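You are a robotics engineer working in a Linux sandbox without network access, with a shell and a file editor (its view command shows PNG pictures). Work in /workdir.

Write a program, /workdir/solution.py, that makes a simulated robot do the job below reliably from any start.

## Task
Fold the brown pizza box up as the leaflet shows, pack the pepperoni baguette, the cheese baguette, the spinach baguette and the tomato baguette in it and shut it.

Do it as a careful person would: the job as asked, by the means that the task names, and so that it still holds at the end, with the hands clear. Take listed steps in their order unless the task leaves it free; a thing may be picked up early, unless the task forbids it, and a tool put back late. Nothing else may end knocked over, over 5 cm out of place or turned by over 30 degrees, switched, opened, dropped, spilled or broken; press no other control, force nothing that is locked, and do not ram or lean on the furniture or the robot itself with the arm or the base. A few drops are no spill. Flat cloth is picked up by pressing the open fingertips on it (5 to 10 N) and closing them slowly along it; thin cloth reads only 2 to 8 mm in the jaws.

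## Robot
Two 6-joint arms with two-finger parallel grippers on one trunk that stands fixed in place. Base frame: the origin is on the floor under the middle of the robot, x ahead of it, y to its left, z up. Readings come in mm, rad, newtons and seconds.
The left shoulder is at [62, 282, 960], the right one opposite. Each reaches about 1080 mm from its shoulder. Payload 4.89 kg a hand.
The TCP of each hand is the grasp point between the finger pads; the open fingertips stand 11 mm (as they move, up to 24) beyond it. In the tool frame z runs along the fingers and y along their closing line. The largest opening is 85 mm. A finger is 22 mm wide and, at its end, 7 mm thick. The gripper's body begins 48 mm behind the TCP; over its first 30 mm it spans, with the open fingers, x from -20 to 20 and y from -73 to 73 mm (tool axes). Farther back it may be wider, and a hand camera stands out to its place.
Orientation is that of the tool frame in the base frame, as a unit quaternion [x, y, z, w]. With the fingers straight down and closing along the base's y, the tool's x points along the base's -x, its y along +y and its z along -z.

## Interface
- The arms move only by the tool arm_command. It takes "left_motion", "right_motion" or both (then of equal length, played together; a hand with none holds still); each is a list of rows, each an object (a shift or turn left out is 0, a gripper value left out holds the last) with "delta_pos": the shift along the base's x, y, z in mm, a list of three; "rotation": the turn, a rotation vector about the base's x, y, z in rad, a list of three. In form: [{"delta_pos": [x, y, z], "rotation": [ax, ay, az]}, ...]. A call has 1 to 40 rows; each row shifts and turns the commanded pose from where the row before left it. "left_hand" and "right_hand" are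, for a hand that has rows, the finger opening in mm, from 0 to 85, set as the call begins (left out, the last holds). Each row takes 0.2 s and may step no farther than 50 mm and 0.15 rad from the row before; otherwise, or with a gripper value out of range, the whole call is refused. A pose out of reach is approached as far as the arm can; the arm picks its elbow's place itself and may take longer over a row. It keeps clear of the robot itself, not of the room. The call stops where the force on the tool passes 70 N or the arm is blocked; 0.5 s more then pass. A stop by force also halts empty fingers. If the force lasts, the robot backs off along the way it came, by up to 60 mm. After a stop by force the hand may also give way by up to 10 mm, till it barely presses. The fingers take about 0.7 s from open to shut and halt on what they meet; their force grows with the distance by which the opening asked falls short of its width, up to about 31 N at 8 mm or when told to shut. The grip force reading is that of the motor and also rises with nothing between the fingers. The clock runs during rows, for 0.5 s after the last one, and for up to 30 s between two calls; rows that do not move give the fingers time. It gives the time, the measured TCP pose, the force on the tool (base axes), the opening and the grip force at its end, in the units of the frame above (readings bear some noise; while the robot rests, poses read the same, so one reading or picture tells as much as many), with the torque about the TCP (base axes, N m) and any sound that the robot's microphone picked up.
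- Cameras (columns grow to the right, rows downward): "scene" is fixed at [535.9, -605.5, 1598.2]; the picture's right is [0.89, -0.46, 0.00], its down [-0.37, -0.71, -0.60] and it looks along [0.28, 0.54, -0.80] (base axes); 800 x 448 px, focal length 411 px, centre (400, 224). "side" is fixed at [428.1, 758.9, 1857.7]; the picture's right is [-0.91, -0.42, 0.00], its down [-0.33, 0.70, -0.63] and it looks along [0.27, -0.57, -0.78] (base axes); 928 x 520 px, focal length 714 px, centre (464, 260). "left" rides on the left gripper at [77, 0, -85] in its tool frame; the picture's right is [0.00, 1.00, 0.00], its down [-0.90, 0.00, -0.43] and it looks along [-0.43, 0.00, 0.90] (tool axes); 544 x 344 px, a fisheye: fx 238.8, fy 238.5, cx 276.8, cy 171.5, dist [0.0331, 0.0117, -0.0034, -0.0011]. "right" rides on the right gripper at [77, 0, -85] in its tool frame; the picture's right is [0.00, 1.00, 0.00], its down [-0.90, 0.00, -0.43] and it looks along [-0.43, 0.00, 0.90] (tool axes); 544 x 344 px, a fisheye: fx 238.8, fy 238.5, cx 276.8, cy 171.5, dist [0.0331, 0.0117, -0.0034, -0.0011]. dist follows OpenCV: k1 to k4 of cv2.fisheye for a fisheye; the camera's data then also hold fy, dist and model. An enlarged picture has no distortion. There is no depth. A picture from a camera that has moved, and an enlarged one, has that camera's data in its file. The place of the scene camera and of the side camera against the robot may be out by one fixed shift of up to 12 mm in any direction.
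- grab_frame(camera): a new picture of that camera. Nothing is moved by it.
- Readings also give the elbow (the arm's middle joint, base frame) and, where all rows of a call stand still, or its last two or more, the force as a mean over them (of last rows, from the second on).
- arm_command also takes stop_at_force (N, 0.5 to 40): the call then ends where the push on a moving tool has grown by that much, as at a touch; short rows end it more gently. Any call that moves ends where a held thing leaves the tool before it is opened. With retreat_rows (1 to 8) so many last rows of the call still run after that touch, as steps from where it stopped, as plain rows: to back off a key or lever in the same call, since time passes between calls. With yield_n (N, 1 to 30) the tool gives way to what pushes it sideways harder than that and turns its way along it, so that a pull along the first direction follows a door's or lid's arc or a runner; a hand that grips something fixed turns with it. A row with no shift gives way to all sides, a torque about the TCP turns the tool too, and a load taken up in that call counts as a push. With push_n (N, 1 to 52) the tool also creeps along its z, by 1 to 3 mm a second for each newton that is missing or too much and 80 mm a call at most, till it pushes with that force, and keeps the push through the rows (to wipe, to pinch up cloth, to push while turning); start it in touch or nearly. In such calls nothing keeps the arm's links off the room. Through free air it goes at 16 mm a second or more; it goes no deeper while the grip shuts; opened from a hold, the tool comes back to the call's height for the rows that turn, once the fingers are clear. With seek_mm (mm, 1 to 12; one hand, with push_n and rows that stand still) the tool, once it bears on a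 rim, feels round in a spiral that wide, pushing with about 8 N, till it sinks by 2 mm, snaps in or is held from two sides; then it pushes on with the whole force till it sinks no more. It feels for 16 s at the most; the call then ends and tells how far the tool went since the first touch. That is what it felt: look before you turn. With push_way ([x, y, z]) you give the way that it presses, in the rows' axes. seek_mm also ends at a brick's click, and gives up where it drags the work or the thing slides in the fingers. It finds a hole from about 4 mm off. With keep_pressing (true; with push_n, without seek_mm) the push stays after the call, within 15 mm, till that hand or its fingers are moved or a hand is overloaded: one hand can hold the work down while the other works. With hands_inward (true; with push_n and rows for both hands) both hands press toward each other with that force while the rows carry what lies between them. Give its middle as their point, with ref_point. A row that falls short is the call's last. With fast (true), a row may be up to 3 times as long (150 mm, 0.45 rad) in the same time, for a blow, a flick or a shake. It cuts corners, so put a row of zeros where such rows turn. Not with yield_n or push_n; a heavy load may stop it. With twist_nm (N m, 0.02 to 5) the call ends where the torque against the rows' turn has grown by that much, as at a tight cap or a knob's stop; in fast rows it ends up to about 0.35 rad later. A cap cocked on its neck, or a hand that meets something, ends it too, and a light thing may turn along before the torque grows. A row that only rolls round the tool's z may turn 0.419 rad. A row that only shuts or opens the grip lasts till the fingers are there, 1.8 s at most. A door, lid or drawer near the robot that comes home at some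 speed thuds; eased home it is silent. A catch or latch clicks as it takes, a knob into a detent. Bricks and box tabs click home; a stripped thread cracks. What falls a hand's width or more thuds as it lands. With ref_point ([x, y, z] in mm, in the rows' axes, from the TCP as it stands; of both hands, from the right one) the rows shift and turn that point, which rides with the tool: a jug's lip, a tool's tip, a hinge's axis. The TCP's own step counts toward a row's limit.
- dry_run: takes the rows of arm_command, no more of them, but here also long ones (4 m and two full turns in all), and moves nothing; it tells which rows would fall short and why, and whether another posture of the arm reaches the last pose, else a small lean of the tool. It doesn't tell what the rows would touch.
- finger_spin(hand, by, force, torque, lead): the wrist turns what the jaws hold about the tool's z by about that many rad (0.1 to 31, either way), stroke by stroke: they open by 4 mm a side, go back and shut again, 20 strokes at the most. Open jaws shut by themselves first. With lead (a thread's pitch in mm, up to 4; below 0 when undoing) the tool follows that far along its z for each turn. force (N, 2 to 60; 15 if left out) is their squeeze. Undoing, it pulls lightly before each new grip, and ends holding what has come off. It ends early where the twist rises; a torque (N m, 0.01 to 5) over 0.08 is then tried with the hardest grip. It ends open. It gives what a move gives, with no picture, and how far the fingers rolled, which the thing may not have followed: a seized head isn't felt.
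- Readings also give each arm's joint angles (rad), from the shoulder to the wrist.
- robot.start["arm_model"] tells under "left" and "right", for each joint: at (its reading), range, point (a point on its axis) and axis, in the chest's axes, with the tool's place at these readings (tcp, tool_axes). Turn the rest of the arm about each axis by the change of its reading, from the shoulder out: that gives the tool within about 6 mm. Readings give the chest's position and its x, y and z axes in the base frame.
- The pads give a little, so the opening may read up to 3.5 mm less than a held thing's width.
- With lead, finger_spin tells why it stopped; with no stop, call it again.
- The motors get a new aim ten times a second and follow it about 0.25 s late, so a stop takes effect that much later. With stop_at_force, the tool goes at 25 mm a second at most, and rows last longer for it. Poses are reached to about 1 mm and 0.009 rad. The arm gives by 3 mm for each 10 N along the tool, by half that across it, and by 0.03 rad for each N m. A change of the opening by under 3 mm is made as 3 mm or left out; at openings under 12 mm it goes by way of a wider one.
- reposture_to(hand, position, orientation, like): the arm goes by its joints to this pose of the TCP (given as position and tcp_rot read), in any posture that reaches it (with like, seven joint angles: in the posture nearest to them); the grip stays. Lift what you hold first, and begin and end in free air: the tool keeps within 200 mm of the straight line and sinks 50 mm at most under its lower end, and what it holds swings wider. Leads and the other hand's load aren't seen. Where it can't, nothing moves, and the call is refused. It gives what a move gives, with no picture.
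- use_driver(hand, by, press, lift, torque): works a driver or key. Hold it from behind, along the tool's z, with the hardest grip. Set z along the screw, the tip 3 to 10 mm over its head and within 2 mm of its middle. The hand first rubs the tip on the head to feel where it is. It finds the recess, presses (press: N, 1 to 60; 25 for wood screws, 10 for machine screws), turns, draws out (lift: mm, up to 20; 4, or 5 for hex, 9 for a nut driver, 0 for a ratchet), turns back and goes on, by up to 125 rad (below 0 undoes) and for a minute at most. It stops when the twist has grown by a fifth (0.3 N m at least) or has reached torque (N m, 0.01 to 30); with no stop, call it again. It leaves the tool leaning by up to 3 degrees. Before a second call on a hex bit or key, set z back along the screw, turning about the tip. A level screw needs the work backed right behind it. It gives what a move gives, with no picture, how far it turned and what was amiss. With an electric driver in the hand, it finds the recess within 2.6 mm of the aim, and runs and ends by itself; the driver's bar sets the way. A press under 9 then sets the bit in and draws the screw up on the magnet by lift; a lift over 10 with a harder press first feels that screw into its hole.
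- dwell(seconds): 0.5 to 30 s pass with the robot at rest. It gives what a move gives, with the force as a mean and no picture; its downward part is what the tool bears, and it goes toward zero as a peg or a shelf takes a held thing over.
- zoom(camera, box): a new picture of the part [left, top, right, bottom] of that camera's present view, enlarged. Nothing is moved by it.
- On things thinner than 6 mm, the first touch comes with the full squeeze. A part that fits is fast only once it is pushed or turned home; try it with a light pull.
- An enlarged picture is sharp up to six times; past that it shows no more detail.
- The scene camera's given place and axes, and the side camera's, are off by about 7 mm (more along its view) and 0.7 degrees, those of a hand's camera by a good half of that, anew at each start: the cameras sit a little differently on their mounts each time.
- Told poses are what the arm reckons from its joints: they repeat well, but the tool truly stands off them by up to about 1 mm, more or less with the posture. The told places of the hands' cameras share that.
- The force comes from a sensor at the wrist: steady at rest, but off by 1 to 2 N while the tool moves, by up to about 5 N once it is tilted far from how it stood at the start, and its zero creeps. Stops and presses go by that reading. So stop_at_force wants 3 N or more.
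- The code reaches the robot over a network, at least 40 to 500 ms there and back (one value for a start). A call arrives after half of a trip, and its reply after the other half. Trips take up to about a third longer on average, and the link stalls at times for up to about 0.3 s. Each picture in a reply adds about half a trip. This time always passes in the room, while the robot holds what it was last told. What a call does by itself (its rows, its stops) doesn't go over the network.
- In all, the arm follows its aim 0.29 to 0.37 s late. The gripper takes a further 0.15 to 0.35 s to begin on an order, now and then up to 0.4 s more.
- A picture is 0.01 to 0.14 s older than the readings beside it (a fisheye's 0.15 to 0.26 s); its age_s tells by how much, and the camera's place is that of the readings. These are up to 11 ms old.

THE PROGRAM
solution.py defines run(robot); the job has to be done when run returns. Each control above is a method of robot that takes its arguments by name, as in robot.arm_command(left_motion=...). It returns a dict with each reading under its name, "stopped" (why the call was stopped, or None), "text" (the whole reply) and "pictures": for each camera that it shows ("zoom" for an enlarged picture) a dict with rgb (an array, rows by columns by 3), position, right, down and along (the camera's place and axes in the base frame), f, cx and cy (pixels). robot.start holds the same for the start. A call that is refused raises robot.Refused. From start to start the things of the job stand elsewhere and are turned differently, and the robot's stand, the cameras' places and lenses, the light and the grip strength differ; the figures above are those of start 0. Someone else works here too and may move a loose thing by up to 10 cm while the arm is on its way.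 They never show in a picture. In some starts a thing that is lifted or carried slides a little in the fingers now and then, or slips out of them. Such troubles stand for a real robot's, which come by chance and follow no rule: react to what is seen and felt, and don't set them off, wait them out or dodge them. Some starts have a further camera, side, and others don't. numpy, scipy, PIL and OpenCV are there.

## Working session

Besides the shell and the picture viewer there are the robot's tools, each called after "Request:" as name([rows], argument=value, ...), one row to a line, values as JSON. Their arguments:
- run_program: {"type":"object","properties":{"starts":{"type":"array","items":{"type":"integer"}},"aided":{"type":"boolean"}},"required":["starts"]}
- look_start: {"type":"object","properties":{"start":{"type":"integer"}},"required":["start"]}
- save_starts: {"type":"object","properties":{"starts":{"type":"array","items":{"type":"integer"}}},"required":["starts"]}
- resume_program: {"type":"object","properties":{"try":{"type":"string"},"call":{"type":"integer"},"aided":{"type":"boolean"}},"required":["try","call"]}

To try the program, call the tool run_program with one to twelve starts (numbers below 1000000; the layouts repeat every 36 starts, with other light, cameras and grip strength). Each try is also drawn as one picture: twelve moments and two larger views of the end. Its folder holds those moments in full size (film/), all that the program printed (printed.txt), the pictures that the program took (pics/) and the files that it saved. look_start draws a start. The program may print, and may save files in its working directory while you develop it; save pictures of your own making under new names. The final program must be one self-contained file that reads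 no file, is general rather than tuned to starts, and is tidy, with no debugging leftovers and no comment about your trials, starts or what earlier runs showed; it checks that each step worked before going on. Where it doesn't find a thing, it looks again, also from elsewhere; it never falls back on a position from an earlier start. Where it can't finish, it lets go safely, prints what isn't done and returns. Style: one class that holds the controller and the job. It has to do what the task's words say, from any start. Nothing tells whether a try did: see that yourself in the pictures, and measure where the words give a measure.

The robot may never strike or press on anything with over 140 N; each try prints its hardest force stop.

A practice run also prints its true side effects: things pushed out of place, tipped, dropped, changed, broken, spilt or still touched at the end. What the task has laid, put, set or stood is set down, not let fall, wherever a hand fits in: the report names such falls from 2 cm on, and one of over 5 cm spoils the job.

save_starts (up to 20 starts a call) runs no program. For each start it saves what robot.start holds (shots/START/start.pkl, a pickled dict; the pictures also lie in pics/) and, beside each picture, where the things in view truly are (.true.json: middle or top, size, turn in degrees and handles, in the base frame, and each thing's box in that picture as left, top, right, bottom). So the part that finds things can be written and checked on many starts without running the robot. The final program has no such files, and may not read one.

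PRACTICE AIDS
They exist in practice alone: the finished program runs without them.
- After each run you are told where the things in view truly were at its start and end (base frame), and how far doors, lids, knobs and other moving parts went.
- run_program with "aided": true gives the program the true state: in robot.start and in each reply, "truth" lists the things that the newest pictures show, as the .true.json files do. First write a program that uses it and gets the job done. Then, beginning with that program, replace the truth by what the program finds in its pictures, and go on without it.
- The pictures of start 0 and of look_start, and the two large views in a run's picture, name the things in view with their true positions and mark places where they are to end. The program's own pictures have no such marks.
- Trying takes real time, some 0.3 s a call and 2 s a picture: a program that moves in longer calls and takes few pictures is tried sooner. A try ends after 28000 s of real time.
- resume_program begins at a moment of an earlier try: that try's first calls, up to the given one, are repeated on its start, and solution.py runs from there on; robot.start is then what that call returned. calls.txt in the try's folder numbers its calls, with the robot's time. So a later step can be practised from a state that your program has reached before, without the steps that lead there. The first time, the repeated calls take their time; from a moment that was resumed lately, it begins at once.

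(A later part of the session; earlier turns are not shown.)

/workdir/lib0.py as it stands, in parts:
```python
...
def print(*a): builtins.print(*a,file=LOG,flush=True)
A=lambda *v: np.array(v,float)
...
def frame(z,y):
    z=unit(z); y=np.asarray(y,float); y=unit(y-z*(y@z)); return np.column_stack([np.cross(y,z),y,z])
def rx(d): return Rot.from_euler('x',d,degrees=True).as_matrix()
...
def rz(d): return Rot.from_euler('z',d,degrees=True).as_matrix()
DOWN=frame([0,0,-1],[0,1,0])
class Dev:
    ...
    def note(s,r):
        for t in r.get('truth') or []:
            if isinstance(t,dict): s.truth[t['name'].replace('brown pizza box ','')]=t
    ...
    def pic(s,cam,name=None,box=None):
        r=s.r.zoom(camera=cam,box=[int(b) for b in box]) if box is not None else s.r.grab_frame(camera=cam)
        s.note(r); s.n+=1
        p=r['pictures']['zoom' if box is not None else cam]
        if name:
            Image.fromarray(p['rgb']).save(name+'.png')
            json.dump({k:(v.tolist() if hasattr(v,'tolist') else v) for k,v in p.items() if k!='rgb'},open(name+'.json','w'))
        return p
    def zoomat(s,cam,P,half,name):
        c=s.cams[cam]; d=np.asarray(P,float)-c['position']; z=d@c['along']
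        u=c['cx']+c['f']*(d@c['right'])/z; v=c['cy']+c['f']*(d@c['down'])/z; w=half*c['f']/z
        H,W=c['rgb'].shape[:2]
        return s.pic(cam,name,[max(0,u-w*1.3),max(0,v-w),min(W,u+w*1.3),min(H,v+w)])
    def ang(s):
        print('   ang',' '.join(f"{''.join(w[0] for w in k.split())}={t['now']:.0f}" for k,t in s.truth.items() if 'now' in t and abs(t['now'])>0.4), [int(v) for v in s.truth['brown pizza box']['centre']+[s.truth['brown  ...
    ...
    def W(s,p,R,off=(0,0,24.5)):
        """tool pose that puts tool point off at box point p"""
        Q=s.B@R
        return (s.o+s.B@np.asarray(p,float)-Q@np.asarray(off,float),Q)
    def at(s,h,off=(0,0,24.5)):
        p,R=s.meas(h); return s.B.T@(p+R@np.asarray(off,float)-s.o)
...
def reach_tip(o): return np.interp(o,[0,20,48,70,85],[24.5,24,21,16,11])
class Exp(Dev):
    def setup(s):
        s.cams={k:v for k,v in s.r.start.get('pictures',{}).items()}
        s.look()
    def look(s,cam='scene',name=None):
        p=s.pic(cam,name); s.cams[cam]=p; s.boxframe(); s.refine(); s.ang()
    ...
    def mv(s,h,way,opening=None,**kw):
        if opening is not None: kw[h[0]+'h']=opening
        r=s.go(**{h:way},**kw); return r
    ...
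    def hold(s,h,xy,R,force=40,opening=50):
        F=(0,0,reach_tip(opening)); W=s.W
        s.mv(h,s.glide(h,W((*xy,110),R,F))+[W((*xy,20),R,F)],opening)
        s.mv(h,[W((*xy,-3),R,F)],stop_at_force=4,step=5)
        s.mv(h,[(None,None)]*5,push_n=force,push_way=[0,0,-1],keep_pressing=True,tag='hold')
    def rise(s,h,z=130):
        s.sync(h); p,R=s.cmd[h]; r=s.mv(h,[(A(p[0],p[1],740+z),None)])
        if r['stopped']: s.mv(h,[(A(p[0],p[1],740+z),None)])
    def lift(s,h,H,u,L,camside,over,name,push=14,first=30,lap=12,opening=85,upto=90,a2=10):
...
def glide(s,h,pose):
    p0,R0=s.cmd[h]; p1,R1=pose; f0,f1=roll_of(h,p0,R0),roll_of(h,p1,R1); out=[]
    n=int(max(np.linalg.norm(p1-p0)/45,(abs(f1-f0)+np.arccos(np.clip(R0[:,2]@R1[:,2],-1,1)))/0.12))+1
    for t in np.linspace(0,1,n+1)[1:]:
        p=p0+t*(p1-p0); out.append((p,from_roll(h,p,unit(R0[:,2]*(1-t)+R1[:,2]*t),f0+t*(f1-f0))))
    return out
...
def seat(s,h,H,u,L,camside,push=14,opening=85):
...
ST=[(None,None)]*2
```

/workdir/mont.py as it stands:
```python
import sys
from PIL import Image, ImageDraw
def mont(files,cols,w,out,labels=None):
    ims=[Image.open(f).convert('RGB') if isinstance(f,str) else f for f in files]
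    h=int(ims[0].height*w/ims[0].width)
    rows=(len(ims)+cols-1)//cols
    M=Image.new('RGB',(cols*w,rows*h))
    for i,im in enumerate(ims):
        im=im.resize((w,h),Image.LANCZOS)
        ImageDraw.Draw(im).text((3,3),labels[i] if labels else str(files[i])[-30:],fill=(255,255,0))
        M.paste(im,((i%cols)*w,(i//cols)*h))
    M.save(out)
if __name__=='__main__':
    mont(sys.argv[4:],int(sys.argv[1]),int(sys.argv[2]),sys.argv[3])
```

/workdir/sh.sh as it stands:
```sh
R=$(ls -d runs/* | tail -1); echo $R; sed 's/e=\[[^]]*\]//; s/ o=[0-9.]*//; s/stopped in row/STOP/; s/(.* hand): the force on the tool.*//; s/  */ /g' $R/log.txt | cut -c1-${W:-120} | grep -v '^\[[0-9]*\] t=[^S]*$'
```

```bash
cd /workdir && cat >> lib0.py <<'EOF'
def fw(s,h,F,tag=''):
    T=s.truth; an=[T[k]['now'] for k in ('front wall','wall top','inner wall')]; al=np.radians(np.cumsum(an)); L=A(53,6.7,50.3)
    print(tag,'pad',s.at(h,F),'edge',A(86.5+L@np.cos(al),1.5+L@np.sin(al)),'F',s.F(h),an,'ears',[T[k]['now'] for k in ('left front ear','right front ear','left side','right side') if k in T],T['front wall']['pivot'])
Exp.fw=fw
EOF
cat > e4.py <<'EOF'
def run(robot):
    d=Exp(robot); d.setup(); W=d.W; d.look('side'); d.pic('left')
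    R,F,H0,pre=d.seat('left',(0,86.5),(0,1),110,(-1,0),opening=50)
    def P(a,r,dz=0):
        t=np.radians(a); return W(H0+A(0,r*np.cos(t),max(0,r*np.sin(t)-dz)),R,F)
    r1=lambda a: np.interp(a,[0,22,45],[110-pre,108-pre,97])
    d.mv('left',[P(a,r1(a)) for a in np.linspace(0,33,12)[1:]]+ST); d.fw('left',F,'s1')
    d.mv('left',[P(30,108),P(15,113),P(0,115)]+ST); d.fw('left',F,'back')
    r2=lambda a: np.interp(a,[0,22,45,70,90,110,130],[110-pre,108-pre,97,90,85,80,70])
    a0=0
    for a1 in (0,20,35,50,70,90,110,130):
        d.mv('left',[P(a,r2(a)) for a in np.linspace(a0,a1,5)[1:]]+ST); a0=a1; d.fw('left',F,a1)
        if a1 in (50,90,130): d.zoomat('side',d.o+d.B@A(0,70,40),140,f'f{a1}')
    d.mv('left',[P(a,r2(a)) for a in np.linspace(130,80,7)[1:]]+[W((0,190,110),R,F)]+ST,tag='out'); d.fw('left',F,'out')
    d.zoomat('side',d.o+d.B@A(0,70,40),140,'fout')
EOF
cat lib0.py e4.py > solution.py
```

```text
(no output)
```

Request:
resume_program(try="014_start14", call=53, aided=true)

```text
start 14: the program ran to its end; ended at 174 s after 22 calls; force stops 0; side effects: snack box is still touched; picture: runs/017_start14/film.png
truly, at the start (base frame, mm): brown pizza box middle [713.0, -110.0, 741.0], turned 172.0 degrees; pepperoni baguette middle [664.0, 251.0, 757.0], turned -108.0 degrees; brown pizza box inside top [713.0, -112.0, 743.0], turned 172.0 degrees; cheese baguette middle [739.0, 224.0, 757.0], turned -113.0 degrees; spinach baguette middle [814.0, 196.0, 757.0], turned -109.0 degrees; tomato baguette middle [889.0, 168.0, 757.0], turned -111.0 degrees; brown pizza box right back ear middle [553.0, -201.0, 741.0], turned to 0.0 degrees (shut 90.0, open 0.0); brown pizza box right side middle [569.0, -89.0, 741.0],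 turned to 0.0 degrees (shut 90.0, open 0.0); brown pizza box right lid wing middle [547.0, -313.0, 741.0], turned to 0.0 degrees (shut 90.0, open 0.0); brown pizza box back wall middle [697.0, -223.0, 741.0], turned to -0.0 degrees (shut 90.0, open 0.0); brown pizza box right front ear middle [586.0, 22.0, 741.0], turned to -0.0 degrees (shut 90.0, open 0.0); brown pizza box lid middle [681.0, -329.0, 741.0], turned to 0.0 degrees (shut 90.0, open 0.0); baguette board middle [777.0, 210.0, 744.0], turned -110.0 degrees; brown pizza box front wall middle [730.0, 2.0, 741.0], turned to -0.0 degrees (shut 90.0, open 0.0); brown pizza box inner wall middle [738.0, 60.0, 741.0], turned to -0.0 degrees (shut 90.0, open 0.0); brown pizza box wall top middle [734.0, 31.0, 741.0], turned to -0.0 degrees (shut 90.0, open 0.0)
truly, at the end (base frame, mm): brown pizza box middle [718.0, -111.0, 741.0], turned 172.0 degrees; pepperoni baguette middle [664.0, 251.0, 757.0], turned -108.0 degrees; brown pizza box inside top [718.0, -113.0, 743.0], turned 172.0 degrees; cheese baguette middle [739.0, 224.0, 757.0], turned -113.0 degrees; spinach baguette middle [814.0, 196.0, 757.0], turned -109.0 degrees; tomato baguette middle [889.0, 168.0, 757.0], turned -111.0 degrees; brown pizza box back wall middle [703.0, -224.0, 742.0], turned to 0.0 degrees (shut 90.0, open 0.0); brown pizza box inner wall middle [735.0, 12.0, 813.0], turned to 1.5 degrees (shut 90.0, open 0.0); brown pizza box wall top middle [735.0, 10.0, 784.0], turned to 37.9 degrees (shut 90.0, open 0.0); brown pizza box right back ear middle [606.0, -189.0, 775.0], turned to 71.6 degrees (shut 90.0, open 0.0); brown pizza box left back ear middle [805.0, -216.0, 775.0], turned to 72.1 degrees (shut 90.0, open 0.0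); brown pizza box front wall middle [732.0, -8.0, 761.0], turned to 47.4 degrees (shut 90.0, open 0.0); brown pizza box right side middle [593.0, -94.0, 767.0], turned to 73.3 degrees (shut 90.0, open 0.0); brown pizza box left side middle [844.0, -129.0, 767.0], turned to 72.9 degrees (shut 90.0, open 0.0); brown pizza box lid middle [688.0, -331.0, 742.0], turned to -0.0 degrees (shut 90.0, open 0.0); brown pizza box right front ear middle [632.0, -8.0, 775.0], turned to 74.3 degrees (shut 90.0, open 0.0)
truly, parts that move: brown pizza box right back ear turns from 90 (shut) to 0 (open) degrees: 0 at the start, 0 to 71.6 on the way, 71.6 at the end; brown pizza box right side turns from 90 (shut) to 0 (open) degrees: 0 at the start, 0 to 78.5 on the way, 73.3 at the end; brown pizza box right lid wing turns from 90 (shut) to 0 (open) degrees: 0 at the start, 0 to 0 on the way, 0 at the end; brown pizza box back wall turns from 90 (shut) to 0 (open) degrees: -0 at the start, -0 to -0 on the way, 0 at the end; brown pizza box right front ear turns from 90 (shut) to 0 (open) degrees: -0 at the start, -0 to 132.7 on the way, 74.3 at the end; brown pizza box lid turns from 90 (shut) to 0 (open) degrees: 0 at the start, 0 to 0 on the way, -0 at the end; brown pizza box front wall turns from 90 (shut) to 0 (open) degrees: -0 at the start, -0 to 93.3 on the way, 47.4 at the end; brown pizza box inner wall turns from 90 (shut) to 0 (open) degrees: -0 at the start, -1.6 to 14.4 on the way, 1.5 at the end
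```

```bash
cd /workdir && W=170 sh sh.sh; cd $(ls -d runs/* | tail -1) && python3 ../../mont.py 4 400 ../../v/m.png f50.png f90.png f130.png fout.png
```

```text
runs/017_start14
 ang lfe=71 rbe=72 lbe=72 rs=70 ls=70 [717, -110, 741, 172]
 ang lfe=71 rbe=72 lbe=72 rs=70 ls=70 [717, -110, 741, 172]
[5] t=142.3 l tip=[ -0.2 176.8 -0.5] F=[-0.5 0.5 1.8] STOP 5 
edge [ 0.5 195.5 1.1] 5.0 1 12.3
s1 pad [ 0.6 172.3 57.6] edge [174.4 57.2] F [0.2 7.4 2.8] [13.1, 24.5, 14.4] ears [70.9, 71.8, 70.3, 70.1] [729.0, -25.0, 742.0]
back pad [ -0. 200.5 1.1] edge [196.3 6.2] F [ 0. -0.2 1.8] [0.2, 5.8, -1.6] ears [70.8, 71.7, 70.3, 70.1] [729.0, -25.0, 742.0]
0 pad [ -0.1 194.5 1.2] edge [196.3 6.4] F [-1.5 10.1 0.7] [-0.0, 6.1, -1.3] ears [70.8, 71.7, 70.3, 70.1] [730.0, -25.0, 742.0]
20 pad [ 0.3 185. 36.5] edge [185.9 41.4] F [-2. 7. 1.3] [8.3, 18.8, 8.4] ears [70.8, 71.7, 70.3, 70.1] [730.0, -25.0, 742.0]
35 pad [ 0.4 169. 58.9] edge [169.8 63.2] F [-0.6 6.4 1.1] [16.5, 27.0, 13.2] ears [70.8, 71.7, 70.3, 70.1] [730.0, -26.0, 742.0]
50 pad [ 0.4 148.9 74.8] edge [149.3 78.4] F [-0.5 5. 1.9] [24.5, 39.0, 13.2] ears [70.8, 71.7, 70.3, 70.1] [730.0, -26.0, 742.0]
70 pad [ 0.3 117.2 86.6] edge [116.8 89.7] F [0.4 3.7 2.5] [37.9, 52.1, 13.2] ears [70.8, 71.7, 70.3, 70.1] [730.0, -26.0, 742.0]
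90 pad [ 0.3 86.1 87. ] edge [84.9 89. ] F [0.7 2.9 2.1] [52.3, 62.9, 13.1] ears [72.4, 72.6, 69.2, 69.5] [730.0, -26.0, 742.0]
110 pad [ 0.5 58. 79.4] edge [56.1 80.1] F [-0.6 1.5 5.9] [69.5, 68.9, 12.4] ears [92.6, 92.4, 68.6, 68.8] [730.0, -26.0, 741.0]
130 pad [ 0.5 40.3 57.8] edge [27.2 62.8] F [0. 1.4 5.2] [93.3, 69.0, 10.5] ears [132.9, 132.7, 78.3, 78.4] [730.0, -26.0, 742.0]
[21] out t=173.2 l tip=[ -0.1 165.1 108. ] F=[-0.9 -0.3 -0.1] 
out pad [ -0.1 190.4 109.4] edge [125.7 97.4] F [-0.9 -0.4 -0.1] [47.4, 37.9, 1.5] ears [133.0, 74.3, 72.9, 73.3] [730.0, -26.0, 742.0]
```

View /workdir/v/m.png

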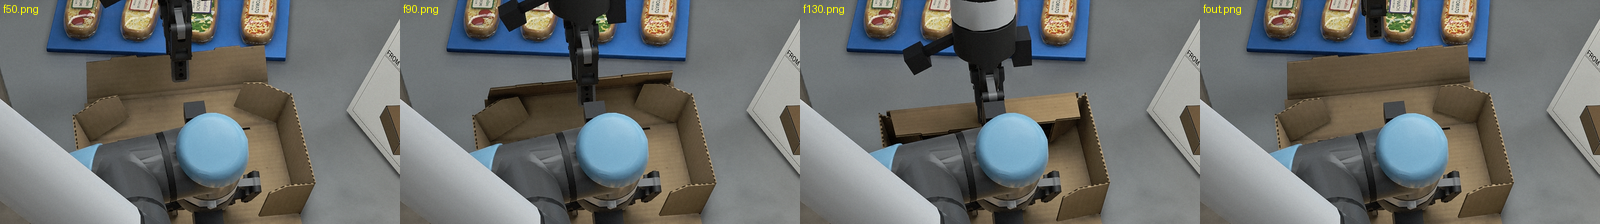

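```bash
cd /workdir
cat e2.py; ls runs; grep -n "def run" -A14 runs/013_start14/solution.py | cut -c1-200
```

```text
def run(robot):
    d=Dev(robot); d.cams=robot.start['pictures']; d.boxframe(); W=d.W
    RLc=camR([0,-1,0],[-1,0,0])
    pl=A(600,180,1090)-RLc@A(77,0,-85)
    d.go(left=[(pl,RLc)],right=[(A(600,-120,1050),rz(90)@DOWN)])
    for o in (85,48,0):
        d.go(right=[(None,None)]*5,rh=o)
        d.pic('left',f'g{o}',[212,105,342,235])
        print(d.meas('right'))
    d.go(right=[(None,DOWN)])
    d.pic('left','gs',[212,105,342,235])
    RL=rx(-40)@rz(-90)@DOWN
    d.go(left=[W((20,0,150),RL),W((20,0,20),RL)],right=[W((-180,0,150),DOWN)],lh=0,rh=0)
    d.go(left=[W((20,0,-5),RL)],stop_at_force=5,step=5)
    d.go(left=[(None,None)]*5,push_n=40,push_way=[0,0,-1],keep_pressing=True)
    R=rz(90)@DOWN; F=(0,-7,24.5)
    d.go(right=[W((-180,0,60),R,F),W((-180,0,6),R,F)])
    d.go(right=[W((-180,0,-5),R,F)],stop_at_force=3,step=2)
    z0=d.at('right',F)[2]
    d.go(right=[W((-180,0,z0+0.3),R,F),W((-160,0,z0+0.3),R,F)],stop_at_force=4,step=1)
    c=d.at('right',F); print(c)
    d.pic('right'); 
    def arc(a,pre,sl=0):
        return W(c+A(53-(53-pre)*np.cos(np.radians(a)),0,(53-pre*0.3)*np.sin(np.radians(a))-sl),R,F)
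    d.go(right=[arc(0,6)]*3+[arc(a,6) for a in np.arange(3,34,3)]+[(None,None)]*2,tag='arc')
    d.ang()
    d.go(right=[arc(33,-3),arc(0,-3),arc(0,-3,-3)],tag='back')
    d.ang()
    d.go(right=[arc(a,np.interp(a,[10,20,50],[0,5,2]),np.interp(a,[55,80],[9,16])) for a in np.arange(12,81,4)]+[(None,None)]*3,tag='arc2')
    d.ang()
    for a in (90,105,120,135,150,165):
        P=lambda b,r=40: W((-119-r*np.cos(np.radians(b)),0,z0+1.5+r*np.sin(np.radians(b))),R,F)
        d.go(right=[P(b) for b in np.arange(80,a+1,5)]+[(None,None)]*3,step=5,tag=f'over{a}')
        d.ang()
        d.go(right=[P(b) for b in np.arange(a,40,-10)],step=10)
        d.ang()
        d.note(robot.dwell(seconds=10))
        d.ang()
003_start13
004_start0
005_start5
006_start5
007_start5
008_start5
009_start5
010_start5
011_start14
012_start14
013_start14
014_start14
015_start14
016_start14
017_start14
165:def run(robot):
166-    d=Exp(robot); d.setup(); W=d.W
167-    RL=rx(-35)@rz(90)@DOWN
168-    d.hold('left',(0,50),RL)
169-    d.pic('left')
170-    d.lift('right',(-119,-20),(-1,0),53,(0,-1),144,'right side')
171-    d.lift('right',(119,-20),(1,0),53,(0,-1),144,'left side')
172-    d.look('scene','sides')
173-    R=rz(90)@DOWN
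174-    d.ear('right',-1,-1,78,140,R)
175-    d.ear('right',1,-1,78,140,R)
176-    d.rise('left',200); d.rise('right',200)
177-    d.mv('left',d.glide('left',W((0,200,200),rz(-90)@DOWN)))
178-    d.look('scene','ears1')
179-    RR=rx(35)@rz(-90)@DOWN
```

```bash
cd /workdir && grep -l "over165" runs/*/log.txt runs/*/printed.txt 2>/dev/null; for f in $(grep -l "over165" runs/*/log.txt runs/*/printed.txt 2>/dev/null | tail -1); do grep -A3 "over1[2-6]" $f | cut -c1-170; done; sed -n 179,190p runs/013_start14/solution.py
cat > e5.py <<'EOF'
def run(robot):
    d=Exp(robot); d.setup(); W=d.W
    RL=rx(-35)@rz(90)@DOWN
    d.hold('left',(0,50),RL)
    d.pic('left')
    d.lift('right',(-119,-20),(-1,0),53,(0,-1),160,'right side')
    d.lift('right',(119,-20),(1,0),53,(0,-1),175,'left side')
    d.look('scene','sides')
EOF
cat lib0.py e5.py > solution.py
```

```text
runs/009_start5/log.txt
runs/010_start5/log.txt
[24] over120 t=80.8 r tip=[-102.7    0.7   44.4] e=[2.9 1.4 9.8] F=[ 1.2 -0.5 17.3] o=0.0 
   ang rs=109 [817.0, -94.0, 741.0] -170.0
[25]  t=83.2 r tip=[-151.8    0.6   38.5] e=[-0.3  0.6  7.9] F=[-10.3  -2.7  16.9] o=0.0 
   ang rs=56 [817.0, -94.0, 741.0] -170.0
--
[26] over135 t=98.3 r tip=[-97.7   0.3  29.8] e=[-0.1  0.4  1.6] F=[-1.2 -1.1  3. ] o=0.0 
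   ang rs=128 [817.0, -94.0, 741.0] -170.0
[27]  t=101.0 r tip=[-153.9    0.8   29.3] e=[0.1 0.9 1.1] F=[0.  0.2 0.3] o=0.0 
   ang rs=67 [817.0, -94.0, 741.0] -170.0
--
[28] over150 t=116.8 r tip=[-90.9   0.2  23.9] e=[0.4 0.4 4. ] F=[-3.9 -1.2  8.5] o=0.0 
   ang rs=140 rbe=-10 rfe=-10 [817.0, -94.0, 741.0] -170.0
[29]  t=119.8 r tip=[-151.1    0.2   31.4] e=[0.5 0.3 0.8] F=[-0.2 -0.4  0. ] o=0.0 
   ang rs=76 rbe=-1 rfe=-1 [817.0, -94.0, 741.0] -170.0
--
[30] over165 t=136.1 r tip=[-87.4   0.6  18.9] e=[-0.3  0.7  8.6] F=[-6.4 -1.5 16.5] o=0.0 
   ang rs=148 rbe=-30 rfe=-30 [817.0, -94.0, 741.0] -170.0
[31]  t=139.5 r tip=[-154.3    0.6   29.4] e=[-0.2  0.7  1.2] F=[-0.4  0.8  0.2] o=0.0 
   ang rs=82 rbe=-12 rfe=-12 [817.0, -94.0, 741.0] -170.0
    RR=rx(35)@rz(-90)@DOWN
    d.hold('right',(0,-55),RR)
    d.pic('right')
    R=rx(-10)@rz(-90)@DOWN
    d.ear('left',-1,1,78,140,R)
    d.ear('left',1,1,78,140,R)
    d.zoomat('scene',d.o,170,'ears2')
    d.pic('right')
    R,F=d.lift('left',(0,86.5),(0,1),110,(-1,0),0,'front',push=8,first=22,lap=15,opening=50,a2=5)
    d.zoomat('scene',d.o,170,'front')
```

Request:
run_program(starts=[14], aided=true)

```text
start 14: the program ran to its end; ended at 62 s after 25 calls; force stops 0; side effects: snack box is still touched; picture: runs/018_start14/film.png
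truly, at the start (base frame, mm): brown pizza box middle [713.0, -110.0, 741.0], turned 172.0 degrees; pepperoni baguette middle [664.0, 251.0, 757.0], turned -108.0 degrees; brown pizza box inside top [713.0, -112.0, 743.0], turned 172.0 degrees; cheese baguette middle [739.0, 224.0, 757.0], turned -113.0 degrees; spinach baguette middle [814.0, 196.0, 757.0], turned -109.0 degrees; tomato baguette middle [889.0, 168.0, 757.0], turned -111.0 degrees; brown pizza box right back ear middle [553.0, -201.0, 741.0], turned to 0.0 degrees (shut 90.0, open 0.0); brown pizza box right side middle [569.0, -89.0, 741.0], turned to 0.0 degrees (shut 90.0, open 0.0); brown pizza box right lid wing middle [547.0, -313.0, 741.0], turned to 0.0 degrees (shut 90.0, open 0.0); brown pizza box back wall middle [697.0, -223.0, 741.0], turned to -0.0 degrees (shut 90.0, open 0.0); brown pizza box right front ear middle [586.0, 22.0, 741.0], turned to -0.0 degrees (shut 90.0, open 0.0); brown pizza box lid middle [681.0, -329.0, 741.0], turned to 0.0 degrees (shut 90.0, open 0.0); baguette board middle [777.0, 210.0, 744.0], turned -110.0 degrees; brown pizza box front wall middle [730.0, 2.0, 741.0], turned to -0.0 degrees (shut 90.0, open 0.0); brown pizza box inner wall middle [738.0, 60.0, 741.0], turned to -0.0 degrees (shut 90.0, open 0.0); brown pizza box wall top middle [734.0, 31.0, 741.0], turned to -0.0 degrees (shut 90.0, open 0.0)
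truly, at the end (base frame, mm): brown pizza box middle [716.0, -110.0, 741.0], turned 172.0 degrees; pepperoni baguette middle [664.0, 251.0, 757.0], turned -108.0 degrees; brown pizza box inside top [715.0, -112.0, 743.0], turned 172.0 degrees; cheese baguette middle [739.0, 224.0, 757.0], turned -113.0 degrees; spinach baguette middle [814.0, 196.0, 757.0], turned -109.0 degrees; tomato baguette middle [889.0, 168.0, 757.0], turned -111.0 degrees; brown pizza box front wall middle [732.0, 2.0, 742.0], turned to 0.0 degrees (shut 90.0, open 0.0); brown pizza box wall top middle [736.0, 31.0, 742.0], turned to -0.0 degrees (shut 90.0, open 0.0); brown pizza box left side middle [837.0, -128.0, 768.0], turned to 81.8 degrees (shut 90.0, open 0.0); brown pizza box inner wall middle [740.0, 60.0, 742.0], turned to -0.0 degrees (shut 90.0, open 0.0); brown pizza box right side middle [592.0, -93.0, 768.0], turned to 77.7 degrees (shut 90.0, open 0.0); brown pizza box left back ear middle [838.0, -236.0, 765.0], turned to -34.6 degrees (shut 90.0, open 0.0); brown pizza box right front ear middle [599.0, 19.0, 766.0], turned to -17.5 degrees (shut 90.0, open 0.0); brown pizza box left front ear middle [869.0, -24.0, 765.0], turned to -34.6 degrees (shut 90.0, open 0.0); brown pizza box back wall middle [700.0, -222.0, 742.0], turned to 0.0 degrees (shut 90.0, open 0.0); brown pizza box right back ear middle [568.0, -202.0, 766.0], turned to -17.4 degrees (shut 90.0, open 0.0)
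truly, parts that move: brown pizza box right back ear turns from 90 (shut) to 0 (open) degrees: 0 at the start, -31.3 to 0 on the way, -17.4 at the end; brown pizza box right side turns from 90 (shut) to 0 (open) degrees: 0 at the start, 0 to 148.4 on the way, 77.7 at the end; brown pizza box right lid wing turns from 90 (shut) to 0 (open) degrees: 0 at the start, 0 to 0 on the way, 0 at the end; brown pizza box back wall turns from 90 (shut) to 0 (open) degrees: -0 at the start, -0 to -0 on the way, 0 at the end; brown pizza box right front ear turns from 90 (shut) to 0 (open) degrees: -0 at the start, -31.3 to -0 on the way, -17.5 at the end; brown pizza box lid turns from 90 (shut) to 0 (open) degrees: 0 at the start, 0 to 0 on the way, -0 at the end; brown pizza box front wall turns from 90 (shut) to 0 (open) degrees: -0 at the start, -0 to -0 on the way, 0 at the end; brown pizza box inner wall turns from 90 (shut) to 0 (open) degrees: -0 at the start, -0 to -0 on the way, -0 at the end
```

```bash
cd /workdir && W=170 sh sh.sh
```

```text
runs/018_start14
 ang [713, -110, 741, 172]
[3] t=7.2 l tip=[-0.1 47.6 6.5] F=[-1.3 0.6 1.6] STOP 4 
[4] hold t=9.8 l tip=[ 1.5 46.9 5.1] F=[-7.4 1. 39.6] 
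[7] t=16.9 r tip=[-134.4 -20. -11.3] F=[0.7 0. 1.7] STOP 6 
edge [-170.8 -19.8 -0.2] 4.8 1 12.1
[10] stroke1 t=23.5 r tip=[-119.8 -20.1 13.2] F=[-9.9 1.4 -0.8] 
 ang rs=28 [715, -110, 741, 172]
 ang rs=8 [715, -110, 741, 172]
[12] stroke2 t=29.4 r tip=[-75.8 -19.6 29.5] F=[-4.8 0.2 1.6] 
 ang rs=88 [716, -110, 741, 172]
[13] over t=32.7 r tip=[-38.9 -19.3 10.2] F=[-9.1 -0.4 16.9] 
 ang rbe=-31 rs=148 rfe=-31 [716, -110, 741, 172]
 ang rbe=-17 rs=78 rfe=-18 [716, -110, 741, 172]
[17] t=42.6 r tip=[135.4 -19.8 -11.3] F=[-0.8 0.1 0.7] STOP 6 
edge [173.5 -20.5 1.1] 4.5 0 13.6
[19] stroke1 t=47.8 r tip=[121.9 -20.9 15.9] F=[ 9.2 -1.7 0.3] 
 ang rbe=-17 rs=78 rfe=-18 ls=31 [716, -110, 741, 172]
 ang rbe=-17 rs=78 rfe=-18 ls=11 [716, -110, 741, 172]
[21] stroke2 t=53.9 r tip=[ 77.8 -20.7 29.9] F=[ 4. -0.1 1.1] 
 ang rbe=-17 rs=78 rfe=-18 ls=91 [716, -110, 741, 172]
[22] over t=57.1 r tip=[ 43.5 -20.7 4.9] F=[ 8.1 -3.7 19.9] SHORT 
 ang rbe=-17 rs=78 rfe=-18 lfe=-52 ls=154 lbe=-52 [716, -110, 741, 172]
 ang rbe=-17 rs=78 rfe=-18 lfe=-35 ls=82 lbe=-35 [716, -110, 741, 172]
 ang rbe=-17 rs=78 rfe=-18 lfe=-35 ls=82 lbe=-35 [716, -110, 741, 172]
```

```bash
cd /workdir
cat > e4.py <<'EOF'
def run(robot):
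    d=Exp(robot); d.setup(); W=d.W; d.look('side'); d.pic('left')
    R,F,H0,pre=d.seat('left',(0,86.5),(0,1),110,(-1,0),opening=50)
    def P(a,r,dz=0):
        t=np.radians(a); return W(H0+A(0,r*np.cos(t),max(0,r*np.sin(t)-dz)),R,F)
    r1=lambda a: np.interp(a,[0,22,45],[110-pre,108-pre,97])
    d.mv('left',[P(a,r1(a)) for a in np.linspace(0,33,12)[1:]]+ST); d.fw('left',F,'s1')
    d.mv('left',[P(30,108),P(15,113),P(0,115)]+ST); d.fw('left',F,'back')
    r2=lambda a: np.interp(a,[0,22,45,70,85,100],[110-pre,108-pre,101,99,88,85])
    a0=0
    for a1 in (0,35,70,85,100):
        d.mv('left',[P(a,r2(a)) for a in np.linspace(a0,a1,8)[1:]]+ST); a0=a1; d.fw('left',F,a1)
    d.mv('left',[P(a,90) for a in np.linspace(100,70,4)[1:]]+[W((0,150,120),R,F)]+ST,tag='out'); d.fw('left',F,'out')
    R=rz(-90)@DOWN; R=frame([0,0,-1],np.cross([0,0,-1],[-1,0,0])); sg=np.sign(R[1,1]); w=46
    F=(0,-sg*w/2,reach_tip(w))
    d.mv('left',[W((0,190,120),R,F),W((0,185,70),R,F)],w)
    for y,z in ((130,78),(100,82),(80,84),(65,78),(52,66),(46,54),(48,42),(52,32)):
        d.mv('left',[W((0,y,z),R,F)]+ST,step=6); d.fw('left',F,(y,z))
    d.zoomat('side',d.o+d.B@A(0,70,40),140,'fa')
    for w,y,z in ((34,58,26),(22,68,20),(0,83,16)):
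        F=(0,-sg*w/2,reach_tip(w))
        r=d.mv('left',[W((0,y,z),R,F)]+ST*2,w,step=4); d.fw('left',F,(w,y,z)); print(r['left_opening'],r['left_finger_force'],[l for l in r['text'].split('\n') if 'sound' in l or 'click' in l])
    d.zoomat('side',d.o+d.B@A(0,70,40),140,'fb')
    d.mv('left',ST*2,30); d.fw('left',F,'open')
    d.rise('left',150); d.fw('left',F,'up')
    d.zoomat('side',d.o+d.B@A(0,70,40),140,'fc')
EOF
cat lib0.py e4.py > solution.py
```

```text
(no output)
```

Request:
resume_program(try="014_start14", call=53, aided=true)

```text
start 14: the program ran to its end; ended at 205 s after 33 calls; force stops 0; side effects: snack box is still touched; picture: runs/019_start14/film.png
truly, at the start (base frame, mm): brown pizza box middle [713.0, -110.0, 741.0], turned 172.0 degrees; pepperoni baguette middle [664.0, 251.0, 757.0], turned -108.0 degrees; brown pizza box inside top [713.0, -112.0, 743.0], turned 172.0 degrees; cheese baguette middle [739.0, 224.0, 757.0], turned -113.0 degrees; spinach baguette middle [814.0, 196.0, 757.0], turned -109.0 degrees; tomato baguette middle [889.0, 168.0, 757.0], turned -111.0 degrees; brown pizza box right back ear middle [553.0, -201.0, 741.0], turned to 0.0 degrees (shut 90.0, open 0.0); brown pizza box right side middle [569.0, -89.0, 741.0], turned to 0.0 degrees (shut 90.0, open 0.0); brown pizza box right lid wing middle [547.0, -313.0, 741.0], turned to 0.0 degrees (shut 90.0, open 0.0); brown pizza box back wall middle [697.0, -223.0, 741.0], turned to -0.0 degrees (shut 90.0, open 0.0); brown pizza box right front ear middle [586.0, 22.0, 741.0], turned to -0.0 degrees (shut 90.0, open 0.0); brown pizza box lid middle [681.0, -329.0, 741.0], turned to 0.0 degrees (shut 90.0, open 0.0);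 baguette board middle [777.0, 210.0, 744.0], turned -110.0 degrees; brown pizza box front wall middle [730.0, 2.0, 741.0], turned to -0.0 degrees (shut 90.0, open 0.0); brown pizza box inner wall middle [738.0, 60.0, 741.0], turned to -0.0 degrees (shut 90.0, open 0.0); brown pizza box wall top middle [734.0, 31.0, 741.0], turned to -0.0 degrees (shut 90.0, open 0.0)
truly, at the end (base frame, mm): brown pizza box middle [718.0, -112.0, 741.0], turned 172.0 degrees; pepperoni baguette middle [664.0, 251.0, 757.0], turned -108.0 degrees; brown pizza box inside top [718.0, -113.0, 743.0], turned 172.0 degrees; cheese baguette middle [739.0, 224.0, 757.0], turned -113.0 degrees; spinach baguette middle [814.0, 196.0, 757.0], turned -109.0 degrees; tomato baguette middle [889.0, 168.0, 757.0], turned -111.0 degrees; brown pizza box back wall middle [703.0, -224.0, 742.0], turned to 0.0 degrees (shut 90.0, open 0.0); brown pizza box inner wall middle [734.0, 0.0, 818.0], turned to 1.4 degrees (shut 90.0, open 0.0); brown pizza box wall top middle [734.0, 3.0, 789.0], turned to 39.9 degrees (shut 90.0, open 0.0); brown pizza box right back ear middle [605.0, -190.0, 776.0], turned to 71.6 degrees (shut 90.0, open 0.0); brown pizza box left back ear middle [807.0, -217.0, 776.0], turned to 72.1 degrees (shut 90.0, open 0.0); brown pizza box front wall middle [732.0, -11.0, 764.0], turned to 56.0 degrees (shut 90.0, open 0.0); brown pizza box right side middle [592.0, -94.0, 767.0], turned to 70.5 degrees (shut 90.0, open 0.0); brown pizza box right front ear middle [630.0, -8.0, 776.0], turned to 75.2 degrees (shut 90.0, open 0.0); brown pizza box left side middle [845.0, -129.0, 767.0], turned to 70.4 degrees (shut 90.0, open 0.0); brown pizza box left front ear middle [831.0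, -35.0, 776.0], turned to 75.1 degrees (shut 90.0, open 0.0)
truly, parts that move: brown pizza box right back ear turns from 90 (shut) to 0 (open) degrees: 0 at the start, 0 to 71.6 on the way, 71.6 at the end; brown pizza box right side turns from 90 (shut) to 0 (open) degrees: 0 at the start, 0 to 70.9 on the way, 70.5 at the end; brown pizza box right lid wing turns from 90 (shut) to 0 (open) degrees: 0 at the start, 0 to 0 on the way, 0 at the end; brown pizza box back wall turns from 90 (shut) to 0 (open) degrees: -0 at the start, -0 to -0 on the way, 0 at the end; brown pizza box right front ear turns from 90 (shut) to 0 (open) degrees: -0 at the start, -0 to 120.7 on the way, 75.2 at the end; brown pizza box lid turns from 90 (shut) to 0 (open) degrees: 0 at the start, 0 to 0 on the way, -0 at the end; brown pizza box front wall turns from 90 (shut) to 0 (open) degrees: -0 at the start, -0 to 99.7 on the way, 56 at the end; brown pizza box inner wall turns from 90 (shut) to 0 (open) degrees: -0 at the start, -1.6 to 13.6 on the way, 1.4 at the end
```

```bash
cd /workdir && W=170 sh sh.sh; cd $(ls -d runs/* | tail -1) && python3 ../../mont.py 3 500 ../../v/m.png fa.png fb.png fc.png
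```

```text
runs/019_start14
 ang lfe=71 rbe=72 lbe=72 rs=70 ls=70 [717, -110, 741, 172]
 ang lfe=71 rbe=72 lbe=72 rs=70 ls=70 [717, -110, 741, 172]
[5] t=142.3 l tip=[ 0.2 176.7 -0.4] F=[-1.2 0.4 2. ] STOP 5 
edge [ 0.1 195.1 1. ] 5.6 2 12.3
s1 pad [ -0.2 169.1 55.2] edge [196.4 4.6] F [-0.3 0.3 0.4] [0.1, 4.3, -1.6] ears [70.8, 71.7, 70.3, 70.1] [730.0, -25.0, 742.0]
back pad [ -0.2 200.5 1.1] edge [196.4 4.6] F [-0.4 -0.4 1.5] [0.1, 4.3, -1.6] ears [70.8, 71.7, 70.3, 70.1] [730.0, -25.0, 742.0]
0 pad [ -0.1 194.6 0.7] edge [196.4 4.6] F [-1.3 12.3 0.5] [0.0, 4.5, -1.6] ears [70.8, 71.7, 70.3, 70.1] [730.0, -26.0, 742.0]
35 pad [ 0. 171.3 60. ] edge [171.8 62.8] F [-0.6 6.4 0.6] [18.1, 23.0, 12.4] ears [70.8, 71.7, 70.3, 70.1] [730.0, -26.0, 742.0]
70 pad [ -0.6 120.5 95. ] edge [120.7 102. ] F [0. 3.3 1.6] [55.6, 21.5, 9.7] ears [73.7, 73.9, 68.4, 68.7] [730.0, -26.0, 742.0]
85 pad [-0. 94.1 89.4] edge [ 90.8 108.7] F [-0.4 2.7 2.5] [74.6, 18.8, 7.4] ears [82.7, 82.8, 67.1, 67.5] [730.0, -26.0, 742.0]
100 pad [ 0. 71.2 86.1] edge [ 62.4 106.5] F [-0.4 2.5 3. ] [91.0, 17.4, 6.4] ears [96.0, 95.9, 67.1, 67.5] [730.0, -26.0, 742.0]
[16] out t=168.2 l tip=[ 0.2 125.9 118.5] F=[-0.5 -0.1 0.3] 
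out pad [ 0.2 151.1 120. ] edge [156.9 85.4] F [-0.5 -0.2 0.3] [44.4, 9.6, 1.3] ears [70.8, 71.8, 67.1, 67.5] [730.0, -26.0, 742.0]
(130, 78) pad [ -0.4 131.1 78.1] edge [116.9 106.3] F [-1. 1.2 0.1] [66.2, 12.2, 2.8] ears [78.5, 78.7, 66.6, 67.1] [730.0, -26.0, 742.0]
(100, 82) pad [ -0.4 101.1 81.7] edge [ 84.3 110.5] F [-0. 2.3 -0.6] [83.2, 12.6, 3.1] ears [86.5, 86.6, 66.6, 67.1] [730.0, -26.0, 742.0]
(80, 84) pad [-0.3 80.9 84. ] edge [ 62. 107.3] F [-0.7 2.6 -0.1] [93.6, 14.3, 4.4] ears [99.7, 99.8, 66.6, 67.1] [730.0, -26.0, 742.0]
(65, 78) pad [-0.3 65. 79.4] edge [ 47.4 101. ] F [-0.1 2.5 3. ] [97.5, 20.1, 7.7] ears [109.6, 109.8, 66.3, 66.6] [730.0, -26.0, 742.0]
(52, 66) pad [-0.2 52.1 69. ] edge [38.5 94.3] F [0.3 1.4 5.4] [98.7, 26.0, 11.3] ears [113.8, 113.8, 65.3, 65.3] [730.0, -26.0, 741.0]
(46, 54) pad [ 0.2 46. 57.9] edge [34.8 91.2] F [0.3 1.3 6.7] [99.7, 28.6, 11.9] ears [117.2, 117.2, 64.8, 64.8] [730.0, -26.0, 741.0]
(48, 42) pad [ 0.5 47.1 47. ] edge [32. 83.6] F [ 2.3 -1.5 8.5] [96.4, 41.0, 12.9] ears [118.2, 118.2, 65.3, 65.2] [730.0, -26.0, 741.0]
(52, 32) pad [ 0.6 49.8 38.1] edge [35. 76.3] F [-0.7 -3.7 10.1] [88.9, 56.9, 13.2] ears [116.1, 116.1, 67.9, 67.9] [730.0, -26.0, 741.0]
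(34, 58, 26) pad [ 0.7 55.6 32.7] edge [34.4 72.8] F [ 0.1 -4.4 11.9] [88.2, 61.3, 13.2] ears [118.9, 118.9, 69.5, 69.5] [730.0, -26.0, 741.0]
56.9 5.5 []
(22, 68, 20) pad [ 0.6 65.6 26.2] edge [34.3 70.7] F [ 1.2 -4.3 11.8] [87.6, 63.8, 13.6] ears [120.7, 120.7, 70.6, 70.6] [730.0, -26.0, 741.0]
66.0 5.8 []
(0, 83, 16) pad [ 0.9 80. 22.5] edge [35.4 70.3] F [ 0.5 -4.7 11.3] [86.3, 65.4, 13.6] ears [120.1, 120.1, 70.8, 70.8] [730.0, -26.0, 741.0]
71.5 5.8 []
[31] t=203.1 l tip=[ 1.1 77.8 27.2] F=[-2.1 -3.5 10.5] SHORT 
open pad [ 1.1 77.8 27.2] edge [39.5 70.7] F [-1.6 -3.8 10.5] [82.0, 70.6, 11.7] ears [116.6, 116.6, 70.9, 70.9] [730.0, -26.0, 741.0]
[32] t=204.6 l tip=[ -0.5 83.3 114.2] F=[-0.2 0.4 0. ] SHORT 
up pad [ -0.5 83.3 114.2] edge [109.1 102. ] F [-0.3 0.4 0. ] [56.0, 39.9, 1.4] ears [75.1, 75.2, 70.4, 70.5] [730.0, -26.0, 742.0]
```

View /workdir/v/m.png

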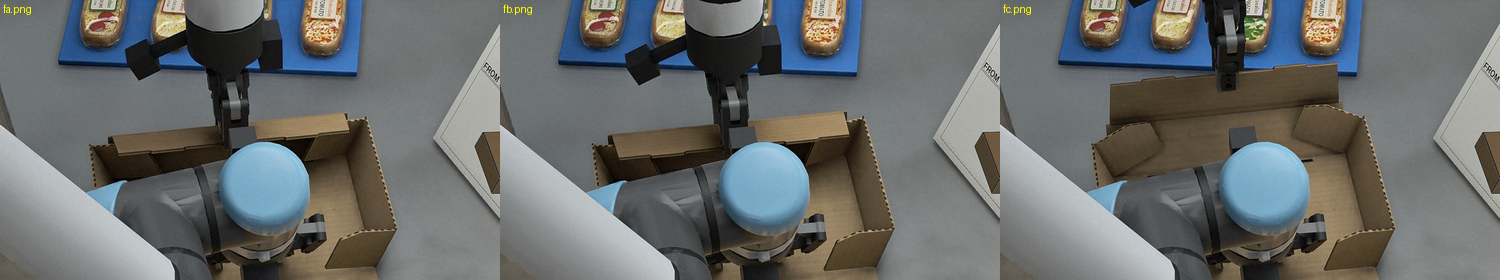

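```bash
cd /workdir
cat > e5.py <<'EOF'
def run(robot):
    d=Exp(robot); d.setup(); W=d.W
    RL=rx(-35)@rz(90)@DOWN
    d.hold('left',(0,50),RL)
    d.pic('left')
    d.lift('right',(-119,-20),(-1,0),53,(0,-1),120,'right side')
    R=rz(90)@DOWN@rz(90)
    def P(a,sx=-1,r=42,rho=8):
        t=np.radians(a); return W(A(sx*119,-20,1.5)+r*A(sx*np.cos(t),0,np.sin(t))+(rho+1.5)*A(sx*np.sin(t),0,0),R)
    R=rz(90)@DOWN
    d.mv('right',d.glide('right',W((-175,-20,100),R))+[P(40)],0)
    def fold(a,wait=0):
        d.mv('right',[P(b) for b in np.linspace(60,a,9)]+ST,tag=f'fold{a}'); d.ang()
        if wait: d.note(robot.dwell(seconds=wait)); print(robot.dwell(seconds=0.5)['right_force'])
        d.mv('right',[P(b) for b in np.linspace(a,40,9)]+ST); d.ang()
    fold(130); fold(130); fold(130); fold(130,25); fold(150); fold(165); fold(180); fold(190)
    d.look('scene','sides')
EOF
cat lib0.py e5.py > solution.py
```

```text
(no output)
```

Request:
run_program(starts=[14], aided=true)

```text
start 14: the program ran to its end; ended at 116 s after 36 calls; force stops 0; side effects: snack box is still touched; picture: runs/020_start14/film.png
truly, at the start (base frame, mm): brown pizza box middle [713.0, -110.0, 741.0], turned 172.0 degrees; pepperoni baguette middle [664.0, 251.0, 757.0], turned -108.0 degrees; brown pizza box inside top [713.0, -112.0, 743.0], turned 172.0 degrees; cheese baguette middle [739.0, 224.0, 757.0], turned -113.0 degrees; spinach baguette middle [814.0, 196.0, 757.0], turned -109.0 degrees; tomato baguette middle [889.0, 168.0, 757.0], turned -111.0 degrees; brown pizza box right back ear middle [553.0, -201.0, 741.0], turned to 0.0 degrees (shut 90.0, open 0.0); brown pizza box right side middle [569.0, -89.0, 741.0], turned to 0.0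 degrees (shut 90.0, open 0.0); brown pizza box right lid wing middle [547.0, -313.0, 741.0], turned to 0.0 degrees (shut 90.0, open 0.0); brown pizza box back wall middle [697.0, -223.0, 741.0], turned to -0.0 degrees (shut 90.0, open 0.0); brown pizza box right front ear middle [586.0, 22.0, 741.0], turned to -0.0 degrees (shut 90.0, open 0.0); brown pizza box lid middle [681.0, -329.0, 741.0], turned to 0.0 degrees (shut 90.0, open 0.0); baguette board middle [777.0, 210.0, 744.0], turned -110.0 degrees; brown pizza box front wall middle [730.0, 2.0, 741.0], turned to -0.0 degrees (shut 90.0, open 0.0); brown pizza box inner wall middle [738.0, 60.0, 741.0], turned to -0.0 degrees (shut 90.0, open 0.0); brown pizza box wall top middle [734.0, 31.0, 741.0], turned to -0.0 degrees (shut 90.0, open 0.0)
truly, at the end (base frame, mm): brown pizza box middle [718.0, -110.0, 741.0], turned 172.0 degrees; pepperoni baguette middle [664.0, 251.0, 757.0], turned -108.0 degrees; brown pizza box inside top [718.0, -112.0, 743.0], turned 172.0 degrees; cheese baguette middle [739.0, 224.0, 757.0], turned -113.0 degrees; spinach baguette middle [814.0, 196.0, 757.0], turned -109.0 degrees; tomato baguette middle [889.0, 168.0, 757.0], turned -111.0 degrees; brown pizza box right side middle [602.0, -95.0, 768.0], turned to 93.8 degrees (shut 90.0, open 0.0); brown pizza box front wall middle [733.0, 2.0, 742.0], turned to 0.0 degrees (shut 90.0, open 0.0); brown pizza box wall top middle [737.0, 32.0, 742.0], turned to -0.0 degrees (shut 90.0, open 0.0); brown pizza box right back ear middle [569.0, -196.0, 769.0], turned to -42.2 degrees (shut 90.0, open 0.0); brown pizza box inner wall middle [741.0, 61.0, 742.0], turned to -0.0 degrees (shut 90.0, open 0.0); brown pizza box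 right front ear middle [597.0, 12.0, 769.0], turned to -42.2 degrees (shut 90.0, open 0.0); brown pizza box left front ear middle [877.0, -18.0, 742.0], turned to 0.0 degrees (shut 90.0, open 0.0); brown pizza box left side middle [863.0, -130.0, 742.0], turned to 0.0 degrees (shut 90.0, open 0.0); brown pizza box back wall middle [704.0, -223.0, 742.0], turned to 0.0 degrees (shut 90.0, open 0.0); brown pizza box right lid wing middle [555.0, -315.0, 742.0], turned to 0.0 degrees (shut 90.0, open 0.0)
truly, parts that move: brown pizza box right back ear turns from 90 (shut) to 0 (open) degrees: 0 at the start, -78.9 to 0 on the way, -42.2 at the end; brown pizza box right side turns from 90 (shut) to 0 (open) degrees: 0 at the start, 0 to 162.3 on the way, 93.8 at the end; brown pizza box right lid wing turns from 90 (shut) to 0 (open) degrees: 0 at the start, 0 to 0 on the way, 0 at the end; brown pizza box back wall turns from 90 (shut) to 0 (open) degrees: -0 at the start, -0 to -0 on the way, 0 at the end; brown pizza box right front ear turns from 90 (shut) to 0 (open) degrees: -0 at the start, -78.9 to -0 on the way, -42.2 at the end; brown pizza box lid turns from 90 (shut) to 0 (open) degrees: 0 at the start, 0 to 0 on the way, -0 at the end; brown pizza box front wall turns from 90 (shut) to 0 (open) degrees: -0 at the start, -0 to 0.1 on the way, 0 at the end; brown pizza box inner wall turns from 90 (shut) to 0 (open) degrees: -0 at the start, -0 to -0 on the way, -0 at the end
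```

```bash
cd /workdir && W=170 sh sh.sh
```

```text
runs/020_start14
 ang [713, -110, 741, 172]
[3] t=7.2 l tip=[-0.3 47.5 6.6] F=[-1.4 0.7 2.1] STOP 4 
[4] hold t=9.7 l tip=[ 1.2 47.1 5.2] F=[-8.6 1.1 39.2] 
[7] t=16.8 r tip=[-133.9 -19.7 -11.4] F=[-1. 0.6 1.6] STOP 6 
edge [-169.4 -20.2 -0.3] 5.6 2 12.3
[11] stroke1 t=24.9 r tip=[-118.8 -20.7 12.7] F=[-10.8 -1.4 0.2] 
 ang rs=28 [717, -110, 741, 172]
 ang rs=8 [717, -110, 741, 172]
[13] stroke2 t=30.8 r tip=[-74.4 -19.6 30.1] F=[-4.4 1.5 1.1] 
 ang rs=88 [717, -110, 741, 172]
[14] over t=34.1 r tip=[-53.7 -19.8 25.6] F=[-3.2 0.8 3. ] 
 ang rs=117 [717, -110, 741, 172]
 ang rs=61 [717, -110, 741, 172]
[18] fold130 t=42.6 r tip=[-99.6 -19.9 34.2] F=[-2.4 2.1 2.1] 
 ang rs=125 [717, -110, 741, 172]
 ang rs=67 [717, -110, 741, 172]
[20] fold130 t=48.8 r tip=[-99. -20.1 33.8] F=[-2.2 1.1 2.5] 
 ang rs=126 [717, -110, 741, 172]
 ang rs=70 [718, -110, 741, 172]
[22] fold130 t=54.9 r tip=[-99.5 -20.4 33.9] F=[-1.8 0.1 2.2] 
 ang rs=125 [718, -110, 741, 172]
 ang rs=72 [718, -110, 741, 172]
[24] fold130 t=61.1 r tip=[-98.8 -20.3 33.6] F=[-1.6 -0.7 1.9] 
 ang rs=126 [718, -110, 741, 172]
[-1.8, 0.8, 1.5]
 ang rs=75 [718, -110, 741, 172]
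[26] fold150 t=94.2 r tip=[-88.4 -20.4 24.3] F=[-8.7 0.6 7.9] 
 ang rbe=-17 rs=143 rfe=-17 [718, -110, 741, 172]
 ang rbe=-4 rs=80 rfe=-4 [718, -110, 741, 172]
[28] fold165 t=100.4 r tip=[-84.3 -20.4 17.9] F=[-15.6 0.5 15.6] 
 ang rbe=-49 rs=153 rfe=-49 [718, -110, 741, 172]
 ang rbe=-32 rs=86 rfe=-32 [718, -110, 741, 172]
[30] fold180 t=106.5 r tip=[-82.3 -20.1 12.6] F=[-24.9 -1. 31.7] SHORT 
 ang rbe=-79 rs=162 rfe=-79 [718, -110, 741, 172]
 ang rbe=-40 rs=91 rfe=-40 [718, -110, 741, 172]
[32] fold190 t=112.7 r tip=[-80.5 -20.1 11.7] F=[-27.1 -1.9 45. ] SHORT 
 ang rbe=-79 rs=162 rfe=-79 [718, -110, 741, 172]
 ang rbe=-42 rs=94 rfe=-42 [718, -110, 741, 172]
 ang rbe=-42 rs=94 rfe=-42 [718, -110, 741, 172]
```

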